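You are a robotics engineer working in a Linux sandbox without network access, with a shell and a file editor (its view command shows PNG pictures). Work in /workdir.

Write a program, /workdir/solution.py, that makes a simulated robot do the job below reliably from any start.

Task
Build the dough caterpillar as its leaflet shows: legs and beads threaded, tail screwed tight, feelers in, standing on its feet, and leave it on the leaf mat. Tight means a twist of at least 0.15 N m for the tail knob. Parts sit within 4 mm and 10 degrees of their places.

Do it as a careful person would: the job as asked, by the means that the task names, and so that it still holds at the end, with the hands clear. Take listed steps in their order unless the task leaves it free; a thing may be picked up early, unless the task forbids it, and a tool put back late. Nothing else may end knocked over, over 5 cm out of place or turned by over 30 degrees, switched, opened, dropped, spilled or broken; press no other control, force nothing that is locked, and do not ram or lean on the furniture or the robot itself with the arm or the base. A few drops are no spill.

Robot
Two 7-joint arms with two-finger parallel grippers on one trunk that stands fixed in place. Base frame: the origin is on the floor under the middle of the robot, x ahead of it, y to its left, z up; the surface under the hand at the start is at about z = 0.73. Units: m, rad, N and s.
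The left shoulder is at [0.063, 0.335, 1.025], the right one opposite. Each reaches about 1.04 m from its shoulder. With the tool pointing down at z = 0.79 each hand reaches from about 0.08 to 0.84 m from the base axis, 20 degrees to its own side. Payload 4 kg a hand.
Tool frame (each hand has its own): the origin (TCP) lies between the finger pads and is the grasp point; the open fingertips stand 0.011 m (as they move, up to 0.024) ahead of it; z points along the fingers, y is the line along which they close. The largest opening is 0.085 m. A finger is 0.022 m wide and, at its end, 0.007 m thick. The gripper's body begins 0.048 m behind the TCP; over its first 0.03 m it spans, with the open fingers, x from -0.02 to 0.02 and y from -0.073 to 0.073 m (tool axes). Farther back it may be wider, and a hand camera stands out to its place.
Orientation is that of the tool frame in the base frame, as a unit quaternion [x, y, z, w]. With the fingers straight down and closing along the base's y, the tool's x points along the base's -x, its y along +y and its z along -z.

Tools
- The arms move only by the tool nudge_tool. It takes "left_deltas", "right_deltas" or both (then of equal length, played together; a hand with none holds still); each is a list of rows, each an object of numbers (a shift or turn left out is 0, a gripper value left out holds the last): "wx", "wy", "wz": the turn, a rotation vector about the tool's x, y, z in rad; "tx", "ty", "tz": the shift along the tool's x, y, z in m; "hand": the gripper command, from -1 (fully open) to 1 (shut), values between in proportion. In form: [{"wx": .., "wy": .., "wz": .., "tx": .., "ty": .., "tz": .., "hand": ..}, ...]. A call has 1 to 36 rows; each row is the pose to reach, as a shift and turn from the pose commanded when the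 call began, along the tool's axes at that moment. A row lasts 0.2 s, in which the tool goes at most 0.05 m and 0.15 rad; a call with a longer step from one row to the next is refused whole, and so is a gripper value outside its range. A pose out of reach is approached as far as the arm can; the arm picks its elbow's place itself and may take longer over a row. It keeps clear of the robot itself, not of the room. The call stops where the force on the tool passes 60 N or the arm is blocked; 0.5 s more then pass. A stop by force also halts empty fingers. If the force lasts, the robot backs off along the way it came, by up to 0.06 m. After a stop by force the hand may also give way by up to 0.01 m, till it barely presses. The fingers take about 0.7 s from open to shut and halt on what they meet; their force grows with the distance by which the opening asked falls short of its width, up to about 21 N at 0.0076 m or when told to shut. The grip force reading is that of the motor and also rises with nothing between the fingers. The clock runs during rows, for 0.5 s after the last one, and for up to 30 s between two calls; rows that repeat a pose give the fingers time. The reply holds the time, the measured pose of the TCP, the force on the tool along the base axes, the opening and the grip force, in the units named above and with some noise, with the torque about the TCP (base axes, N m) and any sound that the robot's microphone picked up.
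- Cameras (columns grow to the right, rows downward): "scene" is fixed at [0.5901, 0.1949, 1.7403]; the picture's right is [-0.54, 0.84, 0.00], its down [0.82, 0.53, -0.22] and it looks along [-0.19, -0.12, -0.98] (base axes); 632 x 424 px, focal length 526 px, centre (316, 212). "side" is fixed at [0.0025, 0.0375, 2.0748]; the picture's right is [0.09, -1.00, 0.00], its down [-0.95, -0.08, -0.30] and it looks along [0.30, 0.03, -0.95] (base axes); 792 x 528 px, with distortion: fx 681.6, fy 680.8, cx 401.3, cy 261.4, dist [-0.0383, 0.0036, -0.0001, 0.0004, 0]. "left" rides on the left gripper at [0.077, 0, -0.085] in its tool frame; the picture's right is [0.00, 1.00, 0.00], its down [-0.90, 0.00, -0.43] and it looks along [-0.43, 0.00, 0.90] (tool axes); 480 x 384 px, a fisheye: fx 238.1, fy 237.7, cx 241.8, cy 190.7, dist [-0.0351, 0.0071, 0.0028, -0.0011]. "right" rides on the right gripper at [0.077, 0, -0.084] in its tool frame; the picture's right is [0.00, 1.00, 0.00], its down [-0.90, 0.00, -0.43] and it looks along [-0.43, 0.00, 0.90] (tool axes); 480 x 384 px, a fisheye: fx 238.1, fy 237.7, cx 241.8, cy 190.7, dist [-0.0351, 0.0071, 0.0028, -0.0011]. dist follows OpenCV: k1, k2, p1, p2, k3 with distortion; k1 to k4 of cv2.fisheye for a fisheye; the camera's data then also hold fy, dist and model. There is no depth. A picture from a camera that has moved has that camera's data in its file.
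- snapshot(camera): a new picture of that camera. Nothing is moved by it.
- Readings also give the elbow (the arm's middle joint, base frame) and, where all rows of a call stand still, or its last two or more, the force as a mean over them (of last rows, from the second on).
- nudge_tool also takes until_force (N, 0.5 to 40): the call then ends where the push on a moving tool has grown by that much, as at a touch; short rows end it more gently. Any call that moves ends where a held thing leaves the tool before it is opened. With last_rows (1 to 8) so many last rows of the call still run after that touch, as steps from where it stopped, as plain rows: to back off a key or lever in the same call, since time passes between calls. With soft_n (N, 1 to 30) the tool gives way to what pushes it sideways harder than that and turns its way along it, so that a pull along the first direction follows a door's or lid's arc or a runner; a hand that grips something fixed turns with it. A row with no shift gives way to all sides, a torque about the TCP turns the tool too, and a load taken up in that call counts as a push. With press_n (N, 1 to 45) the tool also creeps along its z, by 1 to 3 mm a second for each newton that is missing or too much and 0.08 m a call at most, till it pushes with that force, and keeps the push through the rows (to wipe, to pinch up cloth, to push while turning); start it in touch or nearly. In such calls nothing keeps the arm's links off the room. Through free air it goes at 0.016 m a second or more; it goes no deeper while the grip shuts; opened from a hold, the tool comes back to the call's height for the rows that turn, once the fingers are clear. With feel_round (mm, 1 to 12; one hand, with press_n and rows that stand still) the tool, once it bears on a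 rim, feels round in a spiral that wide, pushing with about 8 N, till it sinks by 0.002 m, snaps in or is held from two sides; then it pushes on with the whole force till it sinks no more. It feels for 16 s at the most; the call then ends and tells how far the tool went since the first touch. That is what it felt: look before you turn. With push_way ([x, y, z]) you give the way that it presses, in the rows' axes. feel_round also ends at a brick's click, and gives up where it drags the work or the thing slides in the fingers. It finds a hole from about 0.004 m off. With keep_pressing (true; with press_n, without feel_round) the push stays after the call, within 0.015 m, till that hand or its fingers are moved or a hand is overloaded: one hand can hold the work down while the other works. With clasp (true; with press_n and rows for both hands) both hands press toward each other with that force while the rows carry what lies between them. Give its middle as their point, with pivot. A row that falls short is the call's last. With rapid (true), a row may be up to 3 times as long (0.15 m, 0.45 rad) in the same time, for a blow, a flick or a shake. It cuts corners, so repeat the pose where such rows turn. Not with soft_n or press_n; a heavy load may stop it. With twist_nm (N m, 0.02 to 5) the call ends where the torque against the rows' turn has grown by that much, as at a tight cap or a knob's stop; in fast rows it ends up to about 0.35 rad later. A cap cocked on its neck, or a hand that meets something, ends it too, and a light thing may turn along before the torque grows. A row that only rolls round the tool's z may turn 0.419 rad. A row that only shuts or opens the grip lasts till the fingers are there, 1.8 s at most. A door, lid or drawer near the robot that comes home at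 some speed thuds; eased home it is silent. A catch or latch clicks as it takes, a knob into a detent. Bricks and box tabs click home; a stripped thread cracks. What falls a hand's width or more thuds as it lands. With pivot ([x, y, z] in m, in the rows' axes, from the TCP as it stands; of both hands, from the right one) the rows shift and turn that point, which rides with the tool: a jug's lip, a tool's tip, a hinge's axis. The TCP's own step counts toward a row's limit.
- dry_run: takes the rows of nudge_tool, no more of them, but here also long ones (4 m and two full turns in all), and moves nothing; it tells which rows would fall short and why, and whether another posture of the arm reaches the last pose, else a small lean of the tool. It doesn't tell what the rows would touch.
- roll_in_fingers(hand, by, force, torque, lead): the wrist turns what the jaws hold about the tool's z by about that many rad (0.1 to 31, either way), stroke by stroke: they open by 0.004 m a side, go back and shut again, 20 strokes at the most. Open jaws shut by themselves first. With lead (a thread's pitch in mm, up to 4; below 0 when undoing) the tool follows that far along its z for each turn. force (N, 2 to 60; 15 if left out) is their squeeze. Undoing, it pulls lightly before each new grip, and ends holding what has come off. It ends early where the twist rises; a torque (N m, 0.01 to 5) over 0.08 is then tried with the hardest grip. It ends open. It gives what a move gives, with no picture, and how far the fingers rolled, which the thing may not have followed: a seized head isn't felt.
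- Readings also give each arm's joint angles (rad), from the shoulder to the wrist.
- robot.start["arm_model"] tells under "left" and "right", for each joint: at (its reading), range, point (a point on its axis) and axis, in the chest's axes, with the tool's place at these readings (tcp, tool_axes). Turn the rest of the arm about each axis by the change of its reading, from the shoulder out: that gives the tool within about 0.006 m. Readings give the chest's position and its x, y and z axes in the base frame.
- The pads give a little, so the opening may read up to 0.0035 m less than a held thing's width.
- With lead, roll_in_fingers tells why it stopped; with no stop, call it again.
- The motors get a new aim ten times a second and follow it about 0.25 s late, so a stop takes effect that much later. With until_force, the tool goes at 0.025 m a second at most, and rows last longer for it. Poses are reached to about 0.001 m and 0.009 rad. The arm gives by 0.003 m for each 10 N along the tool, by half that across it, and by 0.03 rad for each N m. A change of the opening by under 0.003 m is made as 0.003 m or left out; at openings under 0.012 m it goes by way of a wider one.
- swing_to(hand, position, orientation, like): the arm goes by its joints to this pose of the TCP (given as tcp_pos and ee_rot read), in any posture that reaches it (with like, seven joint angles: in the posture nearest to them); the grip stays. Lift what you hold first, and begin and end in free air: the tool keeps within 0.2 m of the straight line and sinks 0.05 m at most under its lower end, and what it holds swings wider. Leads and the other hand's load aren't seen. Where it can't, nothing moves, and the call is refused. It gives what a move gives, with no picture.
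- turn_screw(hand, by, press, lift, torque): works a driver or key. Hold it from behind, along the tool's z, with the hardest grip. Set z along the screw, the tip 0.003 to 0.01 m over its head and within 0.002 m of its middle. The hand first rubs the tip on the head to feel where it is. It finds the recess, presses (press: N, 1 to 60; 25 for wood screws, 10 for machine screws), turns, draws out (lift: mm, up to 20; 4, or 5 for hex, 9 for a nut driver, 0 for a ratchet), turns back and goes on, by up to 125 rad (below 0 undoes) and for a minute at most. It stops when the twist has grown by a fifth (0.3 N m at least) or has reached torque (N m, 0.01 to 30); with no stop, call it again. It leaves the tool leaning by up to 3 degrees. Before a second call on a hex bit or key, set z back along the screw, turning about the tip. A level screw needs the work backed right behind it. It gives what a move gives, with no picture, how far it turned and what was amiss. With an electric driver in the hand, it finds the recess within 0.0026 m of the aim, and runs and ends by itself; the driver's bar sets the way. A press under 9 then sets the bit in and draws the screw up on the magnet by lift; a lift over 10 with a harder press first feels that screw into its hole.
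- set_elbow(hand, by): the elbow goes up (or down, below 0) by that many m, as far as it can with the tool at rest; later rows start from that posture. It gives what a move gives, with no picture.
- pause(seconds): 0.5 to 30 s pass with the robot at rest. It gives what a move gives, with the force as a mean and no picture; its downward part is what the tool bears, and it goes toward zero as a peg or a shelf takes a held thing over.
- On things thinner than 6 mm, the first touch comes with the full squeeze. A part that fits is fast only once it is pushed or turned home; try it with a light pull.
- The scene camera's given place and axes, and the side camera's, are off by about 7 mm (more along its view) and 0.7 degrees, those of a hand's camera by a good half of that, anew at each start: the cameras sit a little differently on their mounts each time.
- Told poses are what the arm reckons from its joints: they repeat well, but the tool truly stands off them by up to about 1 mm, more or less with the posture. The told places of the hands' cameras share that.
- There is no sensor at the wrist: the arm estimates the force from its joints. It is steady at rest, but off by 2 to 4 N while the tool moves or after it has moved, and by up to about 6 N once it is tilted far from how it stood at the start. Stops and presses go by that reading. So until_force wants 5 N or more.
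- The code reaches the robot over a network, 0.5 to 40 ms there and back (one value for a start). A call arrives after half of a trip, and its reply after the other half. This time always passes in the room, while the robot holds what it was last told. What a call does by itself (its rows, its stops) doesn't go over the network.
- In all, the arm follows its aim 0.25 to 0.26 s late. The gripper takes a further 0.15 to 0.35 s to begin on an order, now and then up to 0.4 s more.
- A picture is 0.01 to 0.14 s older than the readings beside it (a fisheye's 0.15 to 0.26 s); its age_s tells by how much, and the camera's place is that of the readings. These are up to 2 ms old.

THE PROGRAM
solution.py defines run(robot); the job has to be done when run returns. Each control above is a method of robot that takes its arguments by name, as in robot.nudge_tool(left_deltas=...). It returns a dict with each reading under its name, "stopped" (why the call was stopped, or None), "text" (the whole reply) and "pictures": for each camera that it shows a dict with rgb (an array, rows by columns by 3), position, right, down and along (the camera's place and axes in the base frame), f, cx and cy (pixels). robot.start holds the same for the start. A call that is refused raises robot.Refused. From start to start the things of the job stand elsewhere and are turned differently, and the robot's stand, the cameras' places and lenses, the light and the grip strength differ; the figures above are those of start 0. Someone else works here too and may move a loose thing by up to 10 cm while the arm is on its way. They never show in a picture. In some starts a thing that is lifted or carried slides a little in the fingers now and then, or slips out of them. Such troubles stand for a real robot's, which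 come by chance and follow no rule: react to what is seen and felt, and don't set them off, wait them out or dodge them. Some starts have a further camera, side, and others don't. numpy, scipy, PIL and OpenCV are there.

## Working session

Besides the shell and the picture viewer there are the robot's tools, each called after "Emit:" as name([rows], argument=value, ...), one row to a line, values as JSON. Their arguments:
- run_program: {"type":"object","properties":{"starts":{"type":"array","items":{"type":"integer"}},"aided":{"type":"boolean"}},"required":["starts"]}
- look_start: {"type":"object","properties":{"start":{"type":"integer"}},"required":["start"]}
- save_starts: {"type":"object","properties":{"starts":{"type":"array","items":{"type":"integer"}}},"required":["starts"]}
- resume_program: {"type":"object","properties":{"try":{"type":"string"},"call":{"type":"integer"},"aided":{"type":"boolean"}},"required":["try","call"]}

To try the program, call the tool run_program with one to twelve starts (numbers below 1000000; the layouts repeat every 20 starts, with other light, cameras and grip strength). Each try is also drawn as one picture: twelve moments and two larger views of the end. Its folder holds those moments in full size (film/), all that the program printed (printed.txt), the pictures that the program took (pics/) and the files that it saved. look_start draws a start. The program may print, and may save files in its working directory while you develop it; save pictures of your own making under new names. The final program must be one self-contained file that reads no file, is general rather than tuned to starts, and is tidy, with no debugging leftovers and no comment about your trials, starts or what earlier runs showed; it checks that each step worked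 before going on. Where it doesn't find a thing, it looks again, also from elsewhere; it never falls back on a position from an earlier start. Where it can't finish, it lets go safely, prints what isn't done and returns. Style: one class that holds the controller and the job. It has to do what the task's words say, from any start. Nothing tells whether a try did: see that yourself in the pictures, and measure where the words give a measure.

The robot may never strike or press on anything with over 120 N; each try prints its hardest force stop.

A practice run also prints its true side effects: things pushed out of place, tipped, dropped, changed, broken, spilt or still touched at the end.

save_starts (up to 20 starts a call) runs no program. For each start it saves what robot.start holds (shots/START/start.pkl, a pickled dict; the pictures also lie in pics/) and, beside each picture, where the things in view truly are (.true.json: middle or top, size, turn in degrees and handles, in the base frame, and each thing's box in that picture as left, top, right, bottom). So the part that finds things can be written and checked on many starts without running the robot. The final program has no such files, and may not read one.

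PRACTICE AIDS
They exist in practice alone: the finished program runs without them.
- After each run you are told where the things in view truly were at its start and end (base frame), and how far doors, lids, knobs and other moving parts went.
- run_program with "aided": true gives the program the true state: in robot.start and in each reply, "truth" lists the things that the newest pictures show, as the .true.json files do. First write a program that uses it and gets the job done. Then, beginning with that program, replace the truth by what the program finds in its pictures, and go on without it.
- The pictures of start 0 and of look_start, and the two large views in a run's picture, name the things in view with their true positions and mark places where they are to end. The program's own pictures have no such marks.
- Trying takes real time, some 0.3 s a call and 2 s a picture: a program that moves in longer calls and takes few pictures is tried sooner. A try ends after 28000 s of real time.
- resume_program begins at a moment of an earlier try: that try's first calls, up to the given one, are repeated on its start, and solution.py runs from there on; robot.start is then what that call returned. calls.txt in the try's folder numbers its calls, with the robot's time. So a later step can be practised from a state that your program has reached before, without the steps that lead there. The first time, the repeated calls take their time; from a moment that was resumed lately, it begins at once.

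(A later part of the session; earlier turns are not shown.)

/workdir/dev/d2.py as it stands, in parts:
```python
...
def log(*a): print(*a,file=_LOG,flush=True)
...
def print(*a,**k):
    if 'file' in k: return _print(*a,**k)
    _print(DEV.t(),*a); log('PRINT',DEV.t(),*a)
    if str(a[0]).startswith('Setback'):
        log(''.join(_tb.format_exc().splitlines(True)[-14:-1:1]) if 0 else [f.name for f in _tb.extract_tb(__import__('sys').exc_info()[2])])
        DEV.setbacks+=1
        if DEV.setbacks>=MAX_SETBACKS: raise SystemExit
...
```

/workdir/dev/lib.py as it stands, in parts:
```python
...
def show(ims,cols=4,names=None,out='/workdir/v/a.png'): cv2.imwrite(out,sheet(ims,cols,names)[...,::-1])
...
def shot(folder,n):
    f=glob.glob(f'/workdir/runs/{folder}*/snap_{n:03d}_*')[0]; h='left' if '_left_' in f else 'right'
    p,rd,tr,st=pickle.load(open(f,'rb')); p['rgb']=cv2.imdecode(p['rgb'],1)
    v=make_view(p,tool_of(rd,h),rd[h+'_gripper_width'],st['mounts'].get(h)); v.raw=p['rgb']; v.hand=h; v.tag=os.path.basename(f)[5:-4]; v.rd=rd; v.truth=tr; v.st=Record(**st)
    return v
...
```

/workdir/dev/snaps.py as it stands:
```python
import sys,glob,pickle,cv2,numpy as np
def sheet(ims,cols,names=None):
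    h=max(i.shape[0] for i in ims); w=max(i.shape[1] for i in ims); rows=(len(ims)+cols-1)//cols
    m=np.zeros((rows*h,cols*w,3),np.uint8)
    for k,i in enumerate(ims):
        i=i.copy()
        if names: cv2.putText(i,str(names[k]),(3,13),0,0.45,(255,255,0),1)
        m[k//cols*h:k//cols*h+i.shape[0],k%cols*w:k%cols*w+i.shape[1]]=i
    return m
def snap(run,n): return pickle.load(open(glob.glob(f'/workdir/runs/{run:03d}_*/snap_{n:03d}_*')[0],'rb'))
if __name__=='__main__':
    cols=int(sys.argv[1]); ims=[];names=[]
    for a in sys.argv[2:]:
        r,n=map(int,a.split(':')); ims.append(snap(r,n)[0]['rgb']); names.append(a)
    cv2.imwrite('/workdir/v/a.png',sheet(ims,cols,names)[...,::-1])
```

```bash
cd /workdir; cat src/g_job.py src/z_run.py
```

```text
    # -------------------------------------------------------------- the standing rod

    def work_spot(self):
        """Where the head stands while the parts go on, the feet away from the robot."""
        return self.mat @ frame((*WORK_SPOT, HEAD_BACK))

    def tail_place(self):
        """The knob's pose on the rod, as far as it is screwed on."""
        return moved(PLACES[-1], (THREAD - self.turned) * PITCH / (2 * np.pi) * UP)

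    def find_top(self, views):
        """Corrects the head's place by the tip of its rod, or by the knob on it."""
        if self.count == len(ORDER):
            top, shape = self.tail_place(), KNOB
        else:
            colour = "pale" if ORDER[self.count] == "knob" else "wood"
            top = frame((0, 0, ROD_TIP))
            shape = posed(rod(TOPS[self.count] / MM + 2, colour), inv(top))
        seen, score = fit(views, shape, self.body @ top, (3, 3, 1, 0.3, 0.3, 0.3))
        if score < 0.35:
            raise RuntimeError("the rod isn't where it was")
        self.body = moved(self.body, (origin(seen) - origin(self.body @ top)) * (1, 1, 0))

    def face_head(self, hand):
        """Brings a hand low in front of the head and corrects the head's place. Returns the view."""
        self.travel(hand, placed(self.work_spot(), origin(self.body)) @ HEAD_GRIPS[hand]
                    @ frame((0, 0, -0.11)))
        view = self.look(hand)
        self.body, score = fit([view], body_shape(self.count), self.body, (1, 3, 0.5, 0.1, 0.1, 0.1))
        if score < 0.45:
            raise RuntimeError("the head isn't where it was")
        return view

    def find_turn(self, hand):
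        """Finds how the head is turned about its rod; holes that don't show face elsewhere."""
        view = self.face_head(hand)
        guesses = upright(origin(self.body), np.arange(-35, 36, 5) * DEG)
        body, score = clearest(fit([view], HEAD[1:], guess, (0.1, 0.1, 0.7, 0.1, 0.1, 4), (4, 2, 2))
                               for guess in guesses)
        self.body = upright(origin(self.body), heading_of(body) if score > 0.65 else 65 * DEG)

    def take_top(self, hand):
        """Grips the rod, or the knob on it, from above. Returns the grip."""
        if self.count == len(ORDER):
            name, grip = "knob", self.tail_place() @ KNOB_GRIP
        else:
            name, grip = "rod", aim(max(ROD_TIP - 0.025, TOPS[self.count] + 0.026) * UP, 0)
        grip = upright((0, 0, 0), -np.pi / 2 * (hand == "left")) @ grip
        over = moved(grip, 0.06 * UP)
        self.travel(hand, self.body @ over)
        self.grip(hand, HOLDS[name][0] + 0.03)
        self.find_top([self.look(hand)])
        self.move(hand, self.body @ over)
        self.ease_in(hand, self.body @ grip)
        self.close_on(hand, name)
        return grip

    def close_on(self, hand, name):
        width, first, enough = HOLDS[name]
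        for opening in first - 3.2 * MM * np.arange(4):
            self.grip(hand, max(opening, 0))
            if self.readings[f"{hand}_finger_force"] > enough:
                break
        if not -3.5 * MM < self.opening(hand) - width < 4 * MM:
            raise RuntimeError(f"the fingers missed the {name}")

    def shift_work(self, hand, grip, goal, lift=4 * MM):
        """Brings the gripped work to another place on the mat, just clear of it."""
        start, end = self.aims[hand], at_height(goal @ grip, self.aims[hand][2, 3])
        self.move(hand, moved(start, lift * UP), speed=0.02)
        self.move(hand, moved(end, lift * UP), speed=0.04, spin=0.4)
        self.move(hand, end, speed=0.01)
        self.body = goal

    def set_head(self):
        """Brings the head to the work spot, or turns it there, until it is seen to stand right."""
        spot = self.work_spot()
        hand = "left" if self.body[1, 3] > 0 else "right"
        if apart(self.body, spot) < 0.01:
            self.find_turn(hand)
            self.squared = difference(self.body, spot)[1] < (30 if self.tight else 5) * DEG
        if not self.squared:
            self.shift_work(hand, self.take_top(hand), spot)

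    # -------------------------------------------------------------- legs and beads

    def to_rod(self, grips):
        """The errand that brings the next part onto the rod."""
        kind = ORDER[self.count]
        height = ROD_TIP + PARTS[kind].standing + 10 * MM
        depth = height - PLACES[self.count, 2, 3]
        return errand_to(self.body @ frame(height * UP), depth, kind, grips)

    def feel_onto_rod(self, load, depth):
        """Finds the rod's tip and lowers the part until its underside is that far past it."""
        hand = load.hand
        self.find_top(self.look_from_both_sides(load))
        tip = origin(self.body) + (ROD_TIP + load.part.standing) * UP
        for x, y, turn in PROBES:
            spot = upright(tip + np.array([x, y, 0]) * MM, heading_of(load.end) + turn * DEG)
            self.move(hand, moved(spot @ inv(load.held), 8 * MM * UP), speed=0.05)
            self.look_at_load(load)
            start = spot @ inv(load.held)
            self.move(hand, moved(start, 4 * MM * UP), speed=0.02)
            self.move(hand, moved(start, -depth * UP), speed=0.012, until_force=6)
            self.check_grip(load)
            if (self.tool(hand) @ load.held)[2, 3] < tip[2] - depth + 3 * MM:
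                return
            self.move(hand, at_height(self.aims[hand], start[2, 3] + 8 * MM), speed=0.03)
        raise RuntimeError("the part doesn't go onto the rod")

    def thread(self):
        """Threads the next leg or bead and takes it down to the one before."""
        kind, place = ORDER[self.count], (self.body @ PLACES[self.count])[2, 3]
        leaning, straight = LEG_GRIPS if kind == "leg" else BEAD_GRIPS
        high_up = (PLACES[self.count] @ straight[0])[2, 3] > ROD_TIP - ROD_ROOM
        direct = self.to_rod(leaning + straight if high_up else leaning)
        aside, poses = self.to_free_spot(kind, leaning + straight), self.find_loose(kind)
        if (self.spot_is_free()
                and self.plan(aside, poses).cost + DETOUR < self.plan(direct, poses).cost):
            return self.put_by(aside, poses)

        def lower(load):
            hand = load.hand
            self.feel_onto_rod(load, 28 * MM)
            for _ in range(3):
                rest = (self.aims[hand] @ load.held)[2, 3] - place - 1.5 * MM
                if rest > 3 * MM:
                    self.move(hand, moved(self.aims[hand], -rest * UP), until_force=8)

        self.deliver(self.fetch(direct, poses), lower)

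    # -------------------------------------------------------------- the tail

    def hold_head(self, hand):
        self.face_head(hand)
        grasp = placed(self.work_spot(), origin(self.body)) @ HEAD_GRIPS[hand]
        self.move(hand, grasp @ frame((0, 0, -0.04)), speed=0.1)
        self.ease_in(hand, grasp)
        self.close_on(hand, "head")
        self.holder = hand

    def roll(self, hand, angle, sink=0.0):
        """Turns the tool about its own axis."""
        shares = np.linspace(0, 1, int(abs(angle) / 0.4) + 2)[1:]
        self.play(hand, np.outer(shares, (0, 0, sink, 0, 0, angle)))

    def run_knob_down(self, hand):
        """Screws the gripped knob on in long strokes, for as far as it surely runs freely."""
        while self.turned < FREE_RUN - 0.1:
            angle = np.clip(self.joints(hand)[0, 6] + 2.2, 0, min(4.9, FREE_RUN - self.turned))
            self.roll(hand, angle, angle * PITCH / (2 * np.pi))
            self.turned += angle
            self.grip(hand, 0.042)
            self.roll(hand, self.joints(hand)[0, 6] - 2.3)
            self.close_on(hand, "knob")

    def tighten_knob(self, hand):
        """Rolls the knob on until it has twice in a row held against the twist."""
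        centred, held = self.aims[hand], 0
        for _ in range(8):
            self.call("roll_in_fingers", hand=hand, by=10, force=15, torque=TWIST, lead=PITCH / MM)
            text, tool = self.readings["text"], self.tool(hand)
            if "hold nothing" in text:
                raise RuntimeError("the fingers lost the knob")
            held = held + 1 if "rose to the torque" in text else 0
            self.aims[hand] = tool
            height = max(tool[2, 3], (self.body @ PLACES[-1] @ KNOB_GRIP)[2, 3])
            self.move(hand, aim(origin(at_height(centred, height)), heading_of(tool)), speed=0.02)
            if held == 2:
                self.count, self.turned, self.tight = len(ORDER), THREAD, True
                return
        raise RuntimeError("the knob doesn't get tight")

    def screw_tail(self):
        """The left hand holds the head while the right one screws the knob on."""
        if self.count == len(ORDER):
            self.hold_head("left")
            self.take_top("right")
        else:
            poses = self.find_loose("knob")
            if not stands(poses[0]) or (inv(self.mat) @ poses[0])[1, 3] > -0.1:
                return self.put_by(self.to_free_spot("knob", [KNOB_GRIP] + RIGHTING_GRIPS), poses)
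            self.hold_head("left")
            self.deliver(self.fetch(self.to_rod([KNOB_GRIP]), poses),
                         lambda load: self.feel_onto_rod(load, 7 * MM))
        self.run_knob_down("right")
        self.tighten_knob("right")

    def lay_down(self):
        """Tips the caterpillar onto its feet by the knob, and slides it to the middle of the mat."""
        hand = "right"
        self.shift_work(hand, self.take_top(hand),
                        self.mat @ upright((0, WORK_SPOT[1], HEAD_BACK), -np.pi / 2))
        pinch, path = PLACES[-1, 2, 3] - 4.5 * MM, []
        for tilt in np.linspace(0, np.pi / 2, 31):
            # It rolls over the rim of the head, then on the head itself, then on the first feet.
            cos, sin = np.cos(tilt), np.sin(tilt)
            height = 21 * cos + 17 * sin if tilt < 39 * DEG else max(27, 34 * sin - 21 * cos)
            head = np.array([22 * tilt, 0, height - 21]) * MM
            path.append(self.body @ grip_on(head + (pinch * sin, 0, pinch * cos), 17,
                                            -min(tilt, np.pi / 4)))
        self.move(hand, *path, speed=0.08, spin=0.3)
        slide = origin(self.final_place()) - origin(self.body @ frame(head))
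        self.move(hand, moved(self.aims[hand], slide), speed=0.04)
        self.body = self.final_place()

    def final_place(self, heading=-np.pi / 2):
        """The head's pose when the caterpillar stands on the middle of the mat."""
        middle = on_its_side((LYING - MAT_TOP) * UP, heading)
        return self.mat @ middle @ frame((HEAD_BACK - TOPS[-1]) / 2 * UP)

    def carry_onto_mat(self):
        """Takes the caterpillar by its middle pair of legs and stands it on the mat again."""
        waist = PLACES[3]
        hand = "left" if (self.body @ waist)[1, 3] > 0 else "right"
        grips = waist @ frame(turn=(0, -np.pi / 2, 0)) @ aim(14 * MM * UP, np.array([0, np.pi]))
        grip = min(grips, key=lambda grip: difference(self.body @ grip, self.aims[hand])[1])
        goal = min(map(self.final_place, (-np.pi / 2, np.pi / 2)),
                   key=lambda goal: difference(goal, self.body)[1])
        self.travel(hand, moved(self.body @ grip, 0.08 * UP))
        self.grip(hand, 0.065)
        self.find_holes([self.look(hand)])
        self.move(hand, moved(self.body @ grip, 0.04 * UP))
        self.ease_in(hand, self.body @ grip)
        self.close_on(hand, "waist")
        self.shift_work(hand, grip, goal, 15 * MM)

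    # -------------------------------------------------------------- the feelers

    def find_holes(self, views):
        """Corrects the lying head's place by close views, and its roll by the holes that show."""
        body, score = fit(views, body_shape(self.count), self.body, (3, 3, 0.7, 0.1, 0.1, 1))
        if score < 0.35:
            raise RuntimeError("the caterpillar isn't where it was")
        axes = body[:3, :3]
        body, _ = fit(views, HEAD, body, (0.5, 0.5, 0.5, 0.1, 0.1, 6), axes=axes)
        self.body, _ = fit(views, HEAD[1:], body, (0.3, 0.3, 1, 0.1, 0.1, 3), (4, 3, 2, 2), axes)

    def add_feeler(self):
        """Puts a feeler into a free hole, the nearer one first."""
        hole = min({0, 1} - set(self.feelers), key=lambda hole: self.feeler_place(hole)[0, 3])

        def insert(load):
            hand = load.hand
            spin = frame(turn=turn_of(inv(self.feeler_place(hole)) @ load.end))
            self.find_holes(self.look_from_both_sides(load))
            place, foot = self.feeler_place(hole) @ spin, frame(-STICK * UP)
            down = -place[:3, 2]
            for x, y, _ in PROBES:
                ready = place @ frame((x * MM, y * MM, HOLE_DEPTH + 5 * MM))
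                self.move(hand, ready @ inv(load.held), speed=0.05)
                self.look_at_load(load)
                self.move(hand, ready @ inv(load.held), speed=0.02)
                self.move(hand, moved(self.aims[hand], 12 * MM * down), speed=0.01, until_force=5)
                self.look_at_load(load, feeler(42))
                *aside, rest = origin(inv(place @ foot) @ self.tool(hand) @ load.held @ foot)
                if norm(aside) < 2.5 * MM and rest < HOLE_DEPTH - 4 * MM:
                    self.move(hand, moved(self.aims[hand], rest * down), speed=0.01, until_force=5)
                    return
                self.move(hand, moved(self.aims[hand], -0.014 * down), speed=0.03)
            raise RuntimeError("the feeler doesn't go into its hole")

        errand = errand_to(self.feeler_place(hole) @ frame(2 * HOLE_DEPTH * UP), 2 * HOLE_DEPTH,
                           "feeler", FEELER_GRIPS)
        errand.ends = errand.ends[::len(TURNS) // 2]   # the fingers close along the body
        self.deliver(self.fetch(errand, self.find_loose("feeler")), insert)

    # -------------------------------------------------------------- the job

    def steps_left(self):
        """What is still to be done, in order, each with the method that does it."""
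        upright_yet = self.body is None or stands(self.body)
        astray = not upright_yet and not on_mat(
            self.mat, apply(self.body, np.outer((0, TOPS[-1] - 0.01), UP)), 0.035)
        steps = [(upright_yet and not self.squared, "setting up the head", self.set_head),
                 (self.count < len(ORDER) - 1, "threading the legs and beads", self.thread),
                 (not self.tight, "screwing the tail tight", self.screw_tail),
                 (upright_yet, "standing it on its feet", self.lay_down),
                 (astray, "bringing it onto the mat", self.carry_onto_mat),
                 (len(self.feelers) < 2, "putting in the feelers", self.add_feeler)]
        return [(name, step) for due, name, step in steps if due]

    def build(self):
        for _ in range(ATTEMPTS):
            try:
                self.survey()
                if not self.steps_left():
                    print("The caterpillar is built and stands on the mat.")
                    return
                self.steps_left()[0][1]()
            except RuntimeError as setback:
                print(f"Setback: {setback}.")
                self.squared = False
        try:
            self.rest()
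        except RuntimeError as setback:
            print(f"Setback: {setback}.")
        print("Not done:", ", ".join(name for name, _ in self.steps_left()))


def run(robot):
    Builder(robot).build()
```

```bash
cd /workdir; ls runs/027_start0 | head -80; cat dev/lib.py; cut -c1-260 runs/027_start0/log.txt | tail -60
```

```text
calls.txt
film
film.png
log.txt
pics
printed.txt
snap_000_left_calibrate-survey.pkl
snap_001_right_calibrate-survey.pkl
snap_002_left_survey-survey.pkl
snap_003_right_survey-survey.pkl
snap_004_right_take_top-set_head.pkl
snap_005_left_survey-survey.pkl
snap_006_right_survey-survey.pkl
snap_007_left_face_head-find_turn.pkl
snap_008_left_survey-survey.pkl
snap_009_right_survey-survey.pkl
snap_010_right_fetch-put_by.pkl
snap_011_right_pick_up-fetch.pkl
snap_012_right_look_at_load-look_at_load.pkl
snap_013_left_survey-survey.pkl
snap_014_right_survey-survey.pkl
snap_015_right_fetch-thread.pkl
snap_016_right_pick_up-fetch.pkl
snap_017_right_look_at_load-look_at_load.pkl
snap_018_right_look_at_load-look_at_load.pkl
snap_019_right_look_at_load-look_at_load.pkl
snap_020_left_survey-survey.pkl
snap_021_right_survey-survey.pkl
snap_022_left_fetch-thread.pkl
snap_023_left_pick_up-fetch.pkl
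snap_024_left_look_at_load-look_at_load.pkl
snap_025_left_look_at_load-look_at_load.pkl
snap_026_left_look_at_load-look_at_load.pkl
snap_027_left_survey-survey.pkl
snap_028_right_survey-survey.pkl
snap_029_left_fetch-thread.pkl
snap_030_left_pick_up-fetch.pkl
snap_031_left_look_at_load-look_at_load.pkl
snap_032_left_look_at_load-look_at_load.pkl
snap_033_left_look_at_load-look_at_load.pkl
snap_034_left_look_at_load-look_at_load.pkl
snap_035_left_look_at_load-look_at_load.pkl
snap_036_left_look_at_load-look_at_load.pkl
snap_037_left_look_at_load-look_at_load.pkl
snap_038_left_look_at_load-look_at_load.pkl
snap_039_left_look_at_load-look_at_load.pkl
snap_040_left_look_at_load-look_at_load.pkl
solution.py
state_0017.pkl
state_0038.pkl
state_0052.pkl
state_0077.pkl
state_0111.pkl
state_0142.pkl
import sys,glob,pickle,json,os,time
sys.path.insert(0,'/workdir/dev')
src=''.join(open(f).read() for f in sorted(glob.glob('/workdir/src/[a-y]_*.py')))
open(f'/workdir/job{os.getpid()}.tmp','w').write(src); os.replace(f'/workdir/job{os.getpid()}.tmp','/workdir/job.py')
sys.path.insert(0,'/workdir')
from job import *
import job
from snaps import sheet,snap
np.set_printoptions(precision=4,suppress=True,linewidth=200)
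def tool_of(rd,h): return frame(rd[h+'_tcp_pos'],Rotation.from_quat(rd[h+'_ee_rot']).as_rotvec())
def start_view(s,h,mount=None):
    st=pickle.load(open(f'/workdir/shots/{s}/start.pkl','rb'))
    v=make_view(st['pictures'][h],tool_of(st,h),st[h+'_gripper_width'],mount); v.raw=st['pictures'][h]['rgb']
    return v,json.load(open(f'/workdir/shots/{s}/pics/000_{h}.true.json'))['things']
def snap_view(run,n,mounts=None):
    f=glob.glob(f'/workdir/runs/{run:03d}_*/snap_{n:03d}_*')[0]; h='left' if '_left_' in f else 'right'
    p,rd,tr=pickle.load(open(f,'rb'))
    v=make_view(p,tool_of(rd,h),rd[h+'_gripper_width'],mounts[h] if mounts else None); v.raw=p['rgb']; v.hand=h; v.tag=os.path.basename(f)[5:-4]
    return v,tr
def colour_at(v,C):
    px=project(v,np.array([C+[.016*np.cos(a),.016*np.sin(a),.012] for a in range(6)]))
    c=sample(v,px[None]); return max(('blue','orange','red'),key=lambda k:coloured(c,k).sum())
def true_pose(t):
    C=np.array(t.get('centre',t.get('top'))); a=t['yaw']*DEG; n=t['name']
    if n=='leaf mat': return upright(C,a+np.pi/2)
    if n=='leg piece': return upright(C-0.01*toward(a),a)
    if n=='caterpillar head': return upright([*C[:2],0.753],a)
    if n=='feeler': return upright(C+0.0215*UP,a)
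    return upright(C,a)
def true_shape(v,t):
    n=t['name']
    if n=='dough bead': return PARTS[colour_at(v,np.array(t['centre']))].shape
    return {'leg piece':LEG,'caterpillar head':body_shape(0),'feeler':FEELER,'tail knob':KNOB}.get(n)
def draw(v,shape,zoom=4,hidden=None,crop=True,size=None,reach=2,gamma=0.8):
    pts,px,nm,mx=outline(v,shape+v.blanks)
    im=(255*(v.raw/255.)**gamma).astype('u1')
    if not len(px): return im
    off,w=edges(v,px,nm,mx,reach)
    lo=np.maximum(px.min(0)-12,0).astype(int) if crop else np.array([0,0]); hi=(px.max(0)+12).astype(int) if crop else np.array([480,384])
    im=im[lo[1]:hi[1],lo[0]:hi[0]]
    if size: zoom=size/max(im.shape[:2])
    im=cv2.resize(im,None,fx=zoom,fy=zoom,interpolation=cv2.INTER_CUBIC)
    for p,o,k in zip(px,off,w):
        q=((p-lo+0.5)*zoom-0.5); cv2.circle(im,tuple(np.round(q*8).astype(int)),9,(0,255,0) if k>.5 and abs(o)<1 else (255,0,255),-1,cv2.LINE_AA,3)
    return im
def show(ims,cols=4,names=None,out='/workdir/v/a.png'): cv2.imwrite(out,sheet(ims,cols,names)[...,::-1])
def six(F): return np.r_[origin(F)/MM,turn_of(F)/DEG].round(2)
def run_view(folder,n,mounts):
    f=glob.glob(f'/workdir/runs/{folder}/snap_{n:03d}_*')[0]; h='left' if '_left_' in f else 'right'
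    p,rd,tr=pickle.load(open(f,'rb'))
    v=make_view(p,tool_of(rd,h),rd[h+'_gripper_width'],mounts[h]); v.raw=p['rgb']; v.hand=h; v.tag=os.path.basename(f)[5:-4]; v.rd=rd
    return v,tr
MOUNTS=pickle.load(open('/workdir/v/mounts2.pkl','rb'))
NAMES={'leg':'leg piece','knob':'tail knob','feeler':'feeler','blue':'dough bead','orange':'dough bead','red':'dough bead'}
def yaw_of(p): return np.arctan2(p[1,0],p[0,0])
def shot(folder,n):
    f=glob.glob(f'/workdir/runs/{folder}*/snap_{n:03d}_*')[0]; h='left' if '_left_' in f else 'right'
    p,rd,tr,st=pickle.load(open(f,'rb')); p['rgb']=cv2.imdecode(p['rgb'],1)
    v=make_view(p,tool_of(rd,h),rd[h+'_gripper_width'],st['mounts'].get(h)); v.raw=p['rgb']; v.hand=h; v.tag=os.path.basename(f)[5:-4]; v.rd=rd; v.truth=tr; v.st=Record(**st)
    return v
def builder_of(v):
    b=Builder.__new__(Builder); vars(b).update(vars(v.st)); b.readings=v.rd; b.views=[]; return b
def raws(folder,ns,cols=4):
    vs=[shot(folder,n) for n in ns]; show([v.raw for v in vs],cols,[v.tag[:40] for v in vs])
      held [-0.1 -0.1 -0.2  0.  -9.  -0. ] change [ 0.   0.   0.1  0.   0.  -0. ] w 0.0371 true-est [-0.03  0.38 -0.14] tilt 9 yaw 95.0 vs -90
      fit find_top score 0.82 shift [0.92 0.1  0.55] turn [-0.01  0.03 -0.02] -> [488.74 100.17 997.21]
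    look 26 [240s c131] left look_at_load<look_at_load
      held [-0.  -0.1 -0.1 -0.  -9.  -0. ] change [ 0. -0.  0. -0.  0. -0.] w 0.0371 true-est [-0.31  0.71 -0.58] tilt 9 yaw 95.0 vs -90
    look 27 [261s c140] left survey<survey
    look 28 [262s c142] right survey<survey
      is_there blue z 0.801 score 0.84 cover [0.93 0.88] dz -0.3 True
SURVEY [262s c142] 03:58:56 count 2 body [488.74 100.17 752.65] -0.1 squared True tight False feelers [] mat [534.7  38.4  -0.1] leaflet 0.074 next ['threading the legs and beads']
      find_parts orange 2 views: [([503.4, -219.7], -1, 'up'), ([438.6, 284.0], -1, 'up')]
    plan orange right cost 0.6 from [ 503.36 -219.7 ] heading 89 lean 0 to [ 589.36 -101.72  825.  ] heading 90 
    plan orange left cost 1.7 from [438.64 283.96] heading 149 lean 40 to [ 488.74  100.17 1024.65] heading -120 
    plan orange left cost 1.7 from [438.64 283.96] heading 149 lean 40 to [ 488.74  100.17 1024.65] heading -120 
    look 29 [283s c146] left fetch<thread
      find_parts orange 1 views: [([439.7, 284.4], 0, 'up')]
      fit pick_up score 0.95 shift [ 0.03 -0.03  0.04] turn [-0. -0. -0.] -> [439.71 284.37 748.16]
    look 30 [287s c150] left pick_up<fetch
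      fit pick_up score 0.81 shift [ 0.13 -0.16  0.42] turn [0.   0.01 0.  ] -> [439.84 284.21 748.58]
      fit pick_up score 0.80 shift [ 0.02 -0.16  0.22] turn [-0.   -0.01  0.06] -> [439.86 284.05 748.81]
      grip [290s c152] left pick_up 0.035 -> 0.0371 4.6
    look 31 [298s c156] left look_at_load<look_at_load
      held [ 0.6  0.  -0.8 -0.  -6.2  0. ] change [ 0.2  0.  -0.4 -0.  -6.2  0. ] w 0.0371 true-est [ 0.77 -0.17  0.09] tilt 0 yaw -173.0 vs -120
    look 32 [300s c159] left look_at_load<look_at_load
      held [ 0.6  0.  -0.8 -0.  -6.2  0. ] change [ 0. -0.  0. -0. -0.  0.] w 0.0371 true-est [ 0.14 -0.21 -0.72] tilt 6 yaw -173.0 vs -120
      fit find_top score 0.76 shift [-0.03  0.9   0.41] turn [ 0.05 -0.04 -0.11] -> [488.71 101.08 997.06]
    look 33 [303s c162] left look_at_load<look_at_load
      held [ 0.6 -0.  -0.8 -0.  -6.2  0. ] change [ 0. -0. -0. -0.  0.  0.] w 0.0371 true-est [ 0.15  0.08 -0.09] tilt 6 yaw -173.0 vs -120
      [307s c164] nudge_tool feel_onto_rod<lower left [0.4922, 0.1066, 1.005] F [-2.5, 0.8, -2.4] w 0.0371 ['stopped in row 13 (left hand): the force on the tool changed by as much as was asked; the commanded pose now l']
      off [309s c166] feel_onto_rod<lower left [-0.2 -1.  -1.8 -0.1  0.3  0.2] q [ 0.04  0.56 -0.18  1.3  -0.46  1.49 -1.15]
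    look 34 [310s c168] left look_at_load<look_at_load
      held [ 0.9 -0.1  0.3 -0.1 -4.9 -0. ] change [ 0.4 -0.1  1.1 -0.1  1.3 -0. ] w 0.0371 true-est [0.89 1.07 0.02] tilt 8 yaw -172.0 vs -120
      [315s c170] nudge_tool feel_onto_rod<lower left [0.4928, 0.1079, 1.001] F [-2.5, 2.9, -2.3] w 0.0385 ['stopped in row 14 (left hand): the force on the tool changed by as much as was asked; the commanded pose now l']
    look 35 [318s c174] left look_at_load<look_at_load
      held [ 0.9 -0.1  0.3 -0.1 -4.9 -0. ] change [ 0.   0.   0.1 -0.  -0.   0. ] w 0.0382 true-est [ 0.61  0.95 -0.15] tilt 6 yaw -172.0 vs -120
      [323s c176] nudge_tool feel_onto_rod<lower left [0.4941, 0.1084, 1.0016] F [-2.6, 1.1, -2.4] w 0.0382 ['stopped in row 14 (left hand): the force on the tool changed by as much as was asked; the commanded pose now l']
    look 36 [326s c180] left look_at_load<look_at_load
      held [ 0.9 -0.1  0.4 -0.1 -5.  -0. ] change [ 0.  0.  0.  0. -0. -0.] w 0.0382 true-est [ 0.22  0.11 -0.67] tilt 6 yaw -171.0 vs -120
      [330s c182] nudge_tool feel_onto_rod<lower left [0.4912, 0.1075, 1.0013] F [-1.4, 0.8, -2.9] w 0.0382 ['stopped in row 14 (left hand): the force on the tool changed by as much as was asked; the commanded pose now l']
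    look 37 [334s c186] left look_at_load<look_at_load
      held [ 1.  -0.   0.6 -0.1 -5.  -0. ] change [ 0.1  0.   0.2  0.  -0.   0. ] w 0.0374 true-est [ 0.47  1.03 -0.1 ] tilt 8 yaw -168.0 vs -117
      [338s c188] nudge_tool feel_onto_rod<lower left [0.4921, 0.1091, 1.0018] F [-3.0, 1.8, -2.6] w 0.0382 ['stopped in row 14 (left hand): the force on the tool changed by as much as was asked; the commanded pose now l']
    look 38 [342s c192] left look_at_load<look_at_load
      held [ 1.  -0.   0.6 -0.1 -5.  -0. ] change [0.  0.  0.1 0.  0.  0. ] w 0.0374 true-est [ 0.71  0.79 -0.52] tilt 8 yaw -174.0 vs -123
      [346s c194] nudge_tool feel_onto_rod<lower left [0.4932, 0.1067, 1.0016] F [-2.2, 0.7, -2.4] w 0.0382 ['stopped in row 14 (left hand): the force on the tool changed by as much as was asked; the commanded pose now l']
    look 39 [350s c198] left look_at_load<look_at_load
      held [ 1.  -0.   0.7 -0.1 -4.9 -0. ] change [0. 0. 0. 0. 0. 0.] w 0.0382 true-est [0.11 1.02 0.16] tilt 8 yaw -174.0 vs -123
      [354s c200] nudge_tool feel_onto_rod<lower left [0.4961, 0.1069, 1.0022] F [-1.9, 1.4, -2.6] w 0.0374 ['stopped in row 14 (left hand): the force on the tool changed by as much as was asked; the commanded pose now l']
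    look 40 [357s c204] left look_at_load<look_at_load
      held [ 1.1 -0.   0.7 -0.1 -4.9 -0. ] change [ 0. -0.  0. -0.  0.  0.] w 0.0382 true-est [ 0.63  0.55 -0.24] tilt 7 yaw -169.0 vs -117
      [361s c206] nudge_tool feel_onto_rod<lower left [0.4897, 0.1085, 1.0018] F [-3.1, 0.6, -2.8] w 0.0382 ['stopped in row 14 (left hand): the force on the tool changed by as much as was asked; the commanded pose now l']
      off [367s c208] deliver<thread left [-1.4 -0.  -1.8  0.1 -0.  -0. ] q [-0.22  0.82 -0.11  1.64 -0.49  1.19 -0.61]
      [370s c209] nudge_tool deliver<thread left [0.4487, 0.2657, 0.8323] F [-1.0, -0.8, 3.8] w 0.0371 ['stopped in row 9 (left hand): the held thing left the tool; the commanded pose is now the measured one']
PRINT [370s c209] Setback: stopped in row 9 (left hand): the held thing left the tool; the commanded pose is now the measured one.
['build', 'thread', 'deliver', 'move', 'play', 'play']
PRINT [374s c211] Setback: the left hand fell short.
['build', 'survey', 'survey', 'rest', 'move', 'play', 'play']
PRINT [376s c213] Setback: the left hand fell short.
['build', 'survey', 'survey', 'rest', 'move', 'play', 'play']
PRINT [378s c215] Setback: the left hand fell short.
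['build', 'survey', 'survey', 'rest', 'move', 'play', 'play']
END [378s c215] 04:02:03
```

```bash
cd /workdir; for s in 0 1 2 3 5 6 7 8; do echo == $s; grep -E "held \[|plan (leg|blue|orange|red|knob|feeler)|PRINT|stopped in" runs/027_start$s/log.txt | awk '/plan/{p=$2" "$3" lean "$12} /held/{if($0!=last){ if (p!="") {print p; p=""}; print substr($0,1,175)}} /PRINT/{print substr($0,1,150)}' | grep -E "^(blue|orange|red)|PRINT|held" | head -0; done; python3 - <<'E'
import re,glob
for s in (0,1,2,3,5,6,7,8):
    print('==',s)
    L=open(f'/workdir/runs/027_start{s}/log.txt').read().split('\n')
    kind=None;n=0;stops=0
    for l in L:
        m=re.match(r'\s+plan (\w+) (\w+) cost ([\d.]+).*lean (\d+)',l)
        if m: kind=m.groups()
        if 'pick_up<fetch' in l: n=0;stops=0;print('  pick',kind,l.strip()[:22])
        if l.strip().startswith('held'):
            n+=1
            m=re.match(r'\s+held \[(.*?)\] change \[(.*?)\] w (\S+) true-est \[(.*?)\] tilt (\S+)',l)
            if m and (n in(1,3) or max(abs(float(x)) for x in m.group(2).split())>1): print('      ',n,' '.join(m.group(1).split()),'| w',m.group(3),'| err',' '.join(m.group(4).split()),'tilt',m.group(5))
        if 'stopped in' in l and 'PRINT' not in l: 
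            m=re.match(r'\s+(\[.*?\]) nudge_tool (\S+) \w+ (\[.*?\]) F (\[.*?\])',l)
            if m: print('       stop',m.group(1),m.group(2),m.group(3),m.group(4))
        if 'PRINT' in l: print('  ',l[:110])
    if s==2: break
E
```

```text
== 0
== 1
== 2
== 3
== 5
== 6
== 7
== 8
== 0
  pick ('leg', 'right', '1.3', '0') look 11 [108s c61] rig
       1 -0.5 -0.1 1.9 0. 1.8 -0.1 | w 0.0281 | err 0.27 0.68 -1.16 tilt 0
  pick ('leg', 'right', '4.8', '40') look 16 [153s c86] rig
       1 -0.3 -0. 0.3 -0. -0.1 0. | w 0.0281 | err 0.8 0.31 -0.83 tilt 0
       3 -0.2 -0. 0.4 -0. 0. 0. | w 0.0281 | err 0.7 0.59 -0.49 tilt 0
  pick ('blue', 'left', '1.8', '40') look 23 [226s c119] le
       1 -0.1 -0.1 -0.3 -0. -9. -0. | w 0.0371 | err 0.15 0.01 -0.35 tilt 0
       3 -0. -0.1 -0.1 -0. -9. -0. | w 0.0371 | err -0.31 0.71 -0.58 tilt 9
  pick ('orange', 'left', '1.7', '40') look 30 [287s c150] le
       1 0.6 0. -0.8 -0. -6.2 0. | w 0.0371 | err 0.77 -0.17 0.09 tilt 0
       3 0.6 -0. -0.8 -0. -6.2 0. | w 0.0371 | err 0.15 0.08 -0.09 tilt 6
       stop [307s c164] feel_onto_rod<lower [0.4922, 0.1066, 1.005] [-2.5, 0.8, -2.4]
       4 0.9 -0.1 0.3 -0.1 -4.9 -0. | w 0.0371 | err 0.89 1.07 0.02 tilt 8
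       stop [315s c170] feel_onto_rod<lower [0.4928, 0.1079, 1.001] [-2.5, 2.9, -2.3]
       stop [323s c176] feel_onto_rod<lower [0.4941, 0.1084, 1.0016] [-2.6, 1.1, -2.4]
       stop [330s c182] feel_onto_rod<lower [0.4912, 0.1075, 1.0013] [-1.4, 0.8, -2.9]
       stop [338s c188] feel_onto_rod<lower [0.4921, 0.1091, 1.0018] [-3.0, 1.8, -2.6]
       stop [346s c194] feel_onto_rod<lower [0.4932, 0.1067, 1.0016] [-2.2, 0.7, -2.4]
       stop [354s c200] feel_onto_rod<lower [0.4961, 0.1069, 1.0022] [-1.9, 1.4, -2.6]
       stop [361s c206] feel_onto_rod<lower [0.4897, 0.1085, 1.0018] [-3.1, 0.6, -2.8]
       stop [370s c209] deliver<thread [0.4487, 0.2657, 0.8323] [-1.0, -0.8, 3.8]
   PRINT [370s c209] Setback: stopped in row 9 (left hand): the held thing left the tool; the commanded pose is n
   PRINT [374s c211] Setback: the left hand fell short.
   PRINT [376s c213] Setback: the left hand fell short.
   PRINT [378s c215] Setback: the left hand fell short.
== 1
  pick ('leg', 'right', '3.0', '40') look 11 [95s c59] righ
       1 0.4 -0. 0.1 0. -0. -0. | w 0.0279 | err -0.4 -0.46 -0.2 tilt 0
       3 0.5 0. 0.3 0. 0. -0. | w 0.0279 | err -0.55 -0.63 -0.36 tilt 0
  pick ('blue', 'left', '1.6', '40') look 18 [166s c91] lef
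       1 0.2 0. 0. -0. 0. -0. | w 0.0369 | err -0.68 -0.33 -0.66 tilt 0
       3 0.5 0.3 -0.2 0. -6.4 0. | w 0.0369 | err -0.47 -0.07 -0.4 tilt 0
       stop [184s c105] feel_onto_rod<lower [0.4942, 0.1076, 1.0058] [0.7, 1.0, 2.7]
       stop [191s c111] feel_onto_rod<lower [0.4941, 0.1079, 1.0039] [-0.1, 0.3, 2.2]
       5 0.7 0.3 2.7 -0.2 -6.6 0. | w 0.0369 | err -0.24 0.71 -0.29 tilt 5
       stop [198s c117] feel_onto_rod<lower [0.4955, 0.1079, 1.0027] [-0.8, 0.8, 2.1]
       6 0.9 0. 3.8 -0.2 -10.8 -0. | w 0.0369 | err -0.32 0.82 0.67 tilt 2
       stop [206s c123] feel_onto_rod<lower [0.4934, 0.1073, 1.0015] [-0.6, 1.2, 2.6]
       7 0.9 -0. 5.9 -0.2 -9.6 -0. | w 0.0369 | err 0.49 0.96 0.35 tilt 7
       stop [214s c129] feel_onto_rod<lower [0.4941, 0.1098, 0.9987] [1.2, 0.8, 3.4]
       8 0.8 -0.1 7.7 -0.2 -18.2 -0. | w 0.0369 | err 0.67 0.89 -0.02 tilt 1
       stop [221s c135] feel_onto_rod<lower [0.4951, 0.1057, 0.998] [1.4, 0.3, 2.6]
       9 -0.1 -0.3 11.7 -0.3 -9.2 0. | w 0.0363 | err 0.18 1.5 -0.78 tilt 14
       stop [237s c142] lower<deliver [0.4984, 0.1087, 0.8048] [-0.4, 0.8, 4.1]
  pick ('orange', 'right', '1.6', '40') look 31 [273s c159] ri
       1 0.3 0. -1.2 -0. -7.4 0. | w 0.0363 | err 0.88 -0.38 -0.57 tilt 2
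       3 0.3 0. -1.2 -0. -7.4 0. | w 0.0363 | err 0.14 0.02 -0.23 tilt 5
       4 -0.1 0. 5.7 -0. -4.8 0. | w 0.0363 | err -0.62 0.42 -1.5 tilt 13
       5 -0.2 0.1 9.5 -0. 15.4 0. | w 0.0363 | err -0.6 1.74 -0.8 tilt 13
  pick ('leg', 'right', '1.7', '0') off [337s c199] pick_u
  pick ('leg', 'right', '1.7', '0') look 40 [340s c202] ri
       1 -0.2 0. 0.5 -0. -0.4 -0. | w 0.0279 | err 0.37 -0. -0.74 tilt 0
  pick ('leg', 'left', '4.4', '40') look 45 [375s c225] le
       1 0.1 -0. -0.2 0. 0. -0. | w 0.0279 | err 1.15 1.52 -0.53 tilt 0
       3 0.1 -0.1 -0.2 0. 0.1 -0. | w 0.0279 | err 1.55 1.68 -0.71 tilt 0
  pick ('red', 'right', '1.5', '40') look 52 [431s c257] ri
       1 0.3 -0.1 -0. -0.1 -6.9 -0. | w 0.0372 | err 0.65 -1.13 -0. tilt 0
       3 0.3 -0.1 -0.1 -0.1 -6.9 -0. | w 0.0372 | err 0.08 -0.97 -0.54 tilt 7
       stop [448s c271] feel_onto_rod<lower [0.497, 0.0936, 1.0048] [1.3, 0.3, -1.8]
       4 0.3 0. 2.3 0. -14. 0. | w 0.0372 | err 0.61 -1.19 -0.33 tilt 1
       5 -0.3 0.1 6.5 0.2 -17. 0. | w 0.0372 | err 0.89 -0.39 0.14 tilt 4
       stop [463s c283] feel_onto_rod<lower [0.4983, 0.0947, 0.9999] [-0.7, -0.5, -0.2]
       6 -0.4 0.2 7.3 0.3 -18.6 0. | w 0.0372 | err 1.05 -1.2 -0.1 tilt 6
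       stop [471s c289] feel_onto_rod<lower [0.4955, 0.0939, 0.9983] [0.4, -1.0, -2.4]
       7 -1. 0.2 10.7 0.3 -12. 0. | w 0.0372 | err 0.84 -0.71 -0.69 tilt 12
       stop [478s c295] feel_onto_rod<lower [0.4975, 0.0955, 0.9957] [2.1, -1.1, -0.3]
       stop [485s c301] feel_onto_rod<lower [0.4964, 0.0927, 0.9949] [0.4, 0.0, -1.8]
       9 -0.9 0.1 12.3 0.4 -12.5 0. | w 0.0369 | err 0.83 -1.4 0.11 tilt 7
       stop [493s c307] feel_onto_rod<lower [0.4999, 0.0927, 0.993] [0.3, -0.4, -0.8]
       10 -1. 0.1 13.6 0.4 -18.5 0.1 | w 0.0369 | err 1.04 -0.93 -0.55 tilt 1
       stop [504s c314] lower<deliver [0.4957, 0.0934, 0.9054] [2.5, 0.1, -2.8]
       stop [506s c315] lower<deliver [0.4956, 0.0937, 0.9055] [2.9, 0.8, -2.5]
       stop [507s c316] lower<deliver [0.4968, 0.0932, 0.906] [1.2, 0.2, 0.4]
  pick ('blue', 'right', '1.6', '40') look 66 [531s c332] ri
       1 -0. 0. -0.7 -0. -0.1 0. | w 0.0369 | err 0.83 -0.22 -0.94 tilt 0
       3 -0. 0. -0.5 -0. -0.1 -0. | w 0.0369 | err 0.16 0.35 -1.62 tilt 0
       stop [548s c346] feel_onto_rod<lower [0.4968, 0.093, 1.0057] [1.3, 1.2, -1.2]
       5 0.3 0.1 4.9 0.1 -3.6 0. | w 0.0369 | err 0.39 -0.52 -2.12 tilt 8
       stop [564s c358] feel_onto_rod<lower [0.499, 0.0928, 0.9988] [1.8, 0.5, -0.6]
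       stop [572s c364] feel_onto_rod<lower [0.4958, 0.0928, 0.9994] [1.5, 1.2, -2.0]
       stop [580s c370] feel_onto_rod<lower [0.4977, 0.0947, 0.9994] [-0.3, -0.6, -1.3]
       stop [588s c376] feel_onto_rod<lower [0.4964, 0.091, 0.9989] [1.0, 0.5, -0.2]
       stop [595s c382] feel_onto_rod<lower [0.5002, 0.0924, 0.9987] [0.9, 0.0, -0.7]
       stop [603s c388] feel_onto_rod<lower [0.4949, 0.0933, 0.9996] [3.2, -0.1, -4.2]
       stop [613s c393] set_down<deliver [0.3194, 0.0023, 0.7553] [2.0, 0.0, 0.9]
   PRINT [613s c393] Setback: the part doesn't go onto the rod.
  pick ('blue', 'right', '1.6', '40') look 87 [713s c447] ri
       1 0.5 -0.1 0. -0.1 -8.2 -0. | w 0.0363 | err 0.33 0.2 -0.12 tilt 0
       3 0.6 -0.1 0.1 -0.1 -8.2 -0. | w 0.0363 | err 0.06 -0.26 -0.33 tilt 8
       4 0.6 -0.1 0.8 -0.1 -6.2 -0. | w 0.0363 | err 0.15 -0.51 -0.75 tilt 6
       stop [739s c467] feel_onto_rod<lower [0.4929, 0.0972, 0.9996] [1.2, 0.8, -4.2]
       stop [747s c473] feel_onto_rod<lower [0.4938, 0.0968, 1.0006] [2.0, -0.7, -3.4]
       6 0.9 -0.3 1. 0.3 -0. 0. | w 0.0363 | err 0.08 -0.85 -0.06 tilt 7
       stop [755s c479] feel_onto_rod<lower [0.4912, 0.096, 1.0044] [-0.3, 0.4, -1.6]
       7 1.2 -0.3 1.6 0.3 -10.5 0.1 | w 0.0363 | err 0.82 -0.51 -0.7 tilt 2
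   PRINT [784s c498] Setback: the leg is no longer where it was.
   PRINT [805s c510] Setback: the head isn't where it was.
  pick ('leg', 'right', '1.1', '0') look 107 [868s c542] r
       1 0.1 0.1 0. 0. 0.2 0.1 | w 0.0279 | err 1.46 0.12 -0.46 tilt 2
       3 0.2 0.2 0.1 0. 0.8 0.1 | w 0.0279 | err 0.95 0.23 -0.51 tilt 2
  pick ('orange', 'left', '1.1', '0') look 114 [922s c573] l
       1 0.5 0. -1.2 -0. 0. -0. | w 0.0372 | err 0.07 0.94 0.28 tilt 0
       3 0.6 -0. -1.1 -0. 0.1 0. | w 0.0372 | err -0.18 0.72 0.44 tilt 0
  pick ('knob', 'right', '1.1', '0') look 122 [978s c611] r
       1 0.5 -0. -0.3 -0. -0. -0. | w 0.0316 | err 1. -1.38 -0.64 tilt 0
       3 0.4 -0. -0.3 0. 0. -0. | w 0.0316 | err -0.03 -1.16 0.14 tilt 0
  pick ('feeler', 'left', '0.8', '0') look 132 [1237s c713] 
       1 -0.2 0. -0. 0.1 0.1 -0. | w 0.0149 | err 0.05 0.6 -0.17 tilt 0
       3 -0.2 0. -0. 0.1 0.1 -0. | w 0.0149 | err 1.03 1.55 -0.62 tilt 8
  pick ('feeler', 'left', '3.3', '0') look 140 [1280s c746] 
       1 0.4 0. 0.5 0.1 0. -0. | w 0.0139 | err 0.56 0.88 -0.46 tilt 8
       3 0.4 0.1 0.4 0.2 0.1 -0. | w 0.0139 | err 0.47 1.3 -0.3 tilt 8
       4 0.5 -0. 0.4 0.4 6.5 -0. | w 0.0139 | err -1.24 1.12 -0.93 tilt 8
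       5 0.9 -0. 2.3 0.5 2.8 -0. | w 0.0139 | err -0.33 1.02 -2.99 tilt 2
       6 0.6 -0.1 0.4 0.7 4.8 -0. | w 0.0139 | err -0.85 0.78 -0.38 tilt 5
   PRINT [1314s c779] The caterpillar is built and stands on the mat.
== 2
  pick ('leg', 'right', '2.4', '40') look 11 [95s c58] righ
       1 0.2 -0.1 -0.1 0. 0. -0.2 | w 0.0279 | err -1.02 0.47 -0.63 tilt 0
       3 0.2 -0.1 -0.1 -0. 0.1 -0.2 | w 0.0279 | err -1.19 0.49 -1.01 tilt 1
  pick ('blue', 'left', '1.6', '40') look 18 [164s c90] lef
       1 0.1 0. -0.2 -0. 0. 0. | w 0.0372 | err 0.17 0.46 -0.77 tilt 0
       3 0.1 -0. -0.2 -0. 0. 0. | w 0.0372 | err 0.26 0.72 -0.87 tilt 0
       stop [182s c104] feel_onto_rod<lower [0.4937, 0.1084, 1.0016] [1.5, 0.4, -1.3]
       4 0.4 0. 3.7 -0.1 -6.5 -0. | w 0.0372 | err 0.45 0.81 0.06 tilt 3
       stop [190s c110] feel_onto_rod<lower [0.4931, 0.1076, 1.0012] [2.2, -0.4, 0.2]
       5 0.4 -0.2 5.1 -0.1 -13.6 0. | w 0.0369 | err 0.47 0.7 0.23 tilt 2
       stop [197s c116] feel_onto_rod<lower [0.4947, 0.1074, 1.0012] [1.7, 0.2, 1.9]
       6 0.6 -0.3 5.3 -0.1 -16.8 -0. | w 0.0369 | err 0.64 0.86 0.42 tilt 5
       stop [204s c122] feel_onto_rod<lower [0.4916, 0.1068, 1.0007] [0.6, -0.5, -2.5]
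       7 0.5 -0.1 6.4 -0.2 -10.8 -0. | w 0.0369 | err 0.4 1. 0.58 tilt 12
       stop [212s c128] feel_onto_rod<lower [0.4935, 0.1098, 0.9986] [1.9, -0.4, -0.9]
       8 0.4 -0.3 7.9 -0.4 -9.3 -0. | w 0.0369 | err 1.41 1.72 -0.12 tilt 8
       stop [220s c134] feel_onto_rod<lower [0.4943, 0.1063, 0.998] [0.6, -0.3, 0.4]
       stop [227s c140] feel_onto_rod<lower [0.4966, 0.1078, 0.9971] [0.5, -1.6, 0.7]
       10 0.6 -0.6 8.7 -0.6 -6.9 -0. | w 0.0369 | err 1.9 1.25 0.63 tilt 10
       stop [234s c146] feel_onto_rod<lower [0.4905, 0.1088, 0.9965] [0.5, 0.7, -0.5]
       stop [244s c151] set_down<deliver [0.3427, 0.1827, 0.7554] [-0.2, -0.8, 0.0]
   PRINT [244s c151] Setback: the part doesn't go onto the rod.
  pick ('blue', 'left', '1.6', '40') look 35 [306s c180] le
       1 0.5 0.1 0.7 -0. -5.6 0. | w 0.0363 | err -0.38 -0.08 -0.59 tilt 0
       3 0.5 0.1 0.7 -0. -5.5 -0. | w 0.0363 | err -0.48 0.87 -0. tilt 6
       stop [324s c194] feel_onto_rod<lower [0.4974, 0.1109, 1.0045] [0.3, 0.6, -1.3]
  pick ('orange', 'right', '1.7', '40') look 43 [376s c217] ri
       1 1.2 -0.1 -0.5 -0. -7.2 0. | w 0.0372 | err 0.21 -0.81 -0.42 tilt 0
       3 1.2 -0.1 -0.5 -0. -7.2 0. | w 0.0372 | err 0.37 -0.4 -0.66 tilt 7
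       stop [396s c231] feel_onto_rod<lower [0.4988, 0.0965, 1.0046] [-1.2, 0.8, -1.1]
       4 1.3 0. 1.6 0. -12.1 0. | w 0.0372 | err 0.32 -0.33 -0.19 tilt 4
       stop [404s c237] feel_onto_rod<lower [0.4991, 0.0975, 1.0038] [-0.9, 0.2, -0.1]
       5 1. 0. 5.2 0.1 -4.1 0. | w 0.0372 | err 1.02 -0.17 -0.14 tilt 13
       stop [412s c243] feel_onto_rod<lower [0.5007, 0.0962, 1.0] [-0.8, 1.2, -0.1]
       6 1.3 0. 6.1 0.1 -8.1 0. | w 0.0369 | err 0.65 -0.68 -0.45 tilt 4
       stop [419s c249] feel_onto_rod<lower [0.4976, 0.096, 1.0002] [-0.3, 0.6, 1.5]
       stop [427s c255] feel_onto_rod<lower [0.4996, 0.0981, 0.9983] [-1.7, -0.2, -1.7]
       8 1.2 0.1 9.5 0.1 -5.8 0. | w 0.0369 | err 0.69 -0.56 -0.84 tilt 14
       stop [434s c261] feel_onto_rod<lower [0.4989, 0.0945, 0.9974] [0.2, -0.9, 0.5]
       9 1.2 0.1 10.1 0.1 -4.7 0. | w 0.0369 | err 0.49 -0.62 -0.94 tilt 12
       stop [442s c267] feel_onto_rod<lower [0.5028, 0.0954, 0.9939] [-1.2, 0.2, -1.5]
       10 1.2 0.1 12. 0.2 -20. 0. | w 0.0369 | err 1.29 -1.37 -0.37 tilt 8
       stop [450s c273] feel_onto_rod<lower [0.4973, 0.0955, 0.9944] [-0.1, -0.9, -1.2]
       stop [462s c278] set_down<deliver [0.4843, -0.2202, 0.7558] [-2.3, 0.0, 2.6]
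   PRINT [462s c278] Setback: the part doesn't go onto the rod.
  pick ('orange', 'right', '1.7', '40') look 60 [528s c308] ri
       1 0.2 -0. 0. 0. -6.7 0. | w 0.0372 | err 0.28 -0.98 -0.52 tilt 0
       3 0.2 -0. -0. 0. -6.6 0. | w 0.0372 | err 1. -1.04 -0.12 tilt 6
       stop [547s c322] feel_onto_rod<lower [0.4979, 0.0977, 1.0058] [-0.9, 0.1, 1.6]
       stop [554s c328] feel_onto_rod<lower [0.4978, 0.0976, 1.0058] [-1.2, 0.5, 1.1]
       5 0.5 -0. 0.3 0. -10.1 0. | w 0.0372 | err 0.84 -1.42 -0.16 tilt 5
       stop [562s c334] feel_onto_rod<lower [0.4992, 0.0976, 1.0051] [-0.9, 0.8, 0.8]
       6 0.7 -0. 0.9 0.1 -8.2 -0. | w 0.0372 | err 1.58 -1.27 -0.09 tilt 10
       stop [570s c340] feel_onto_rod<lower [0.4968, 0.0969, 1.0045] [-0.5, -0.6, -0.3]
       7 0.7 -0. 2.7 0.1 -5.8 0. | w 0.0372 | err 0.75 -1.23 -0.21 tilt 8
       stop [578s c346] feel_onto_rod<lower [0.4992, 0.0978, 0.9996] [-2.0, 0.1, -0.4]
       8 0.6 0. 7.6 0. -5.6 -0. | w 0.0369 | err 0.23 -1.48 -1.55 tilt 14
       9 0.8 -0.1 8.7 0. -7.9 0. | w 0.0375 | err 0.85 -1.25 -0.2 tilt 9
       stop [594s c358] feel_onto_rod<lower [0.5015, 0.0958, 0.9932] [-1.5, 0.0, -3.0]
       stop [602s c364] feel_onto_rod<lower [0.496, 0.0956, 0.9933] [-0.5, 0.3, -2.0]
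       stop [612s c368] set_down<deliver [0.4958, -0.2258, 0.8012] [-1.9, -0.5, 2.3]
   PRINT [612s c368] Setback: stopped in row 6 (right hand): the force on the tool passed its limit at 60 N (the 
   PRINT [684s c404] Setback: no head is to be seen.
```

```bash
cd /workdir; python3 - <<'E'
exec(open('dev/lib.py').read())
ims=[];names=[]
for n in (23,24,26,30,31,33,34,40):
    v=shot('027_start0',n); ims.append(v.raw); names.append(v.tag[:30])
show(ims,4,names)
E
```

```text
(no output)
```

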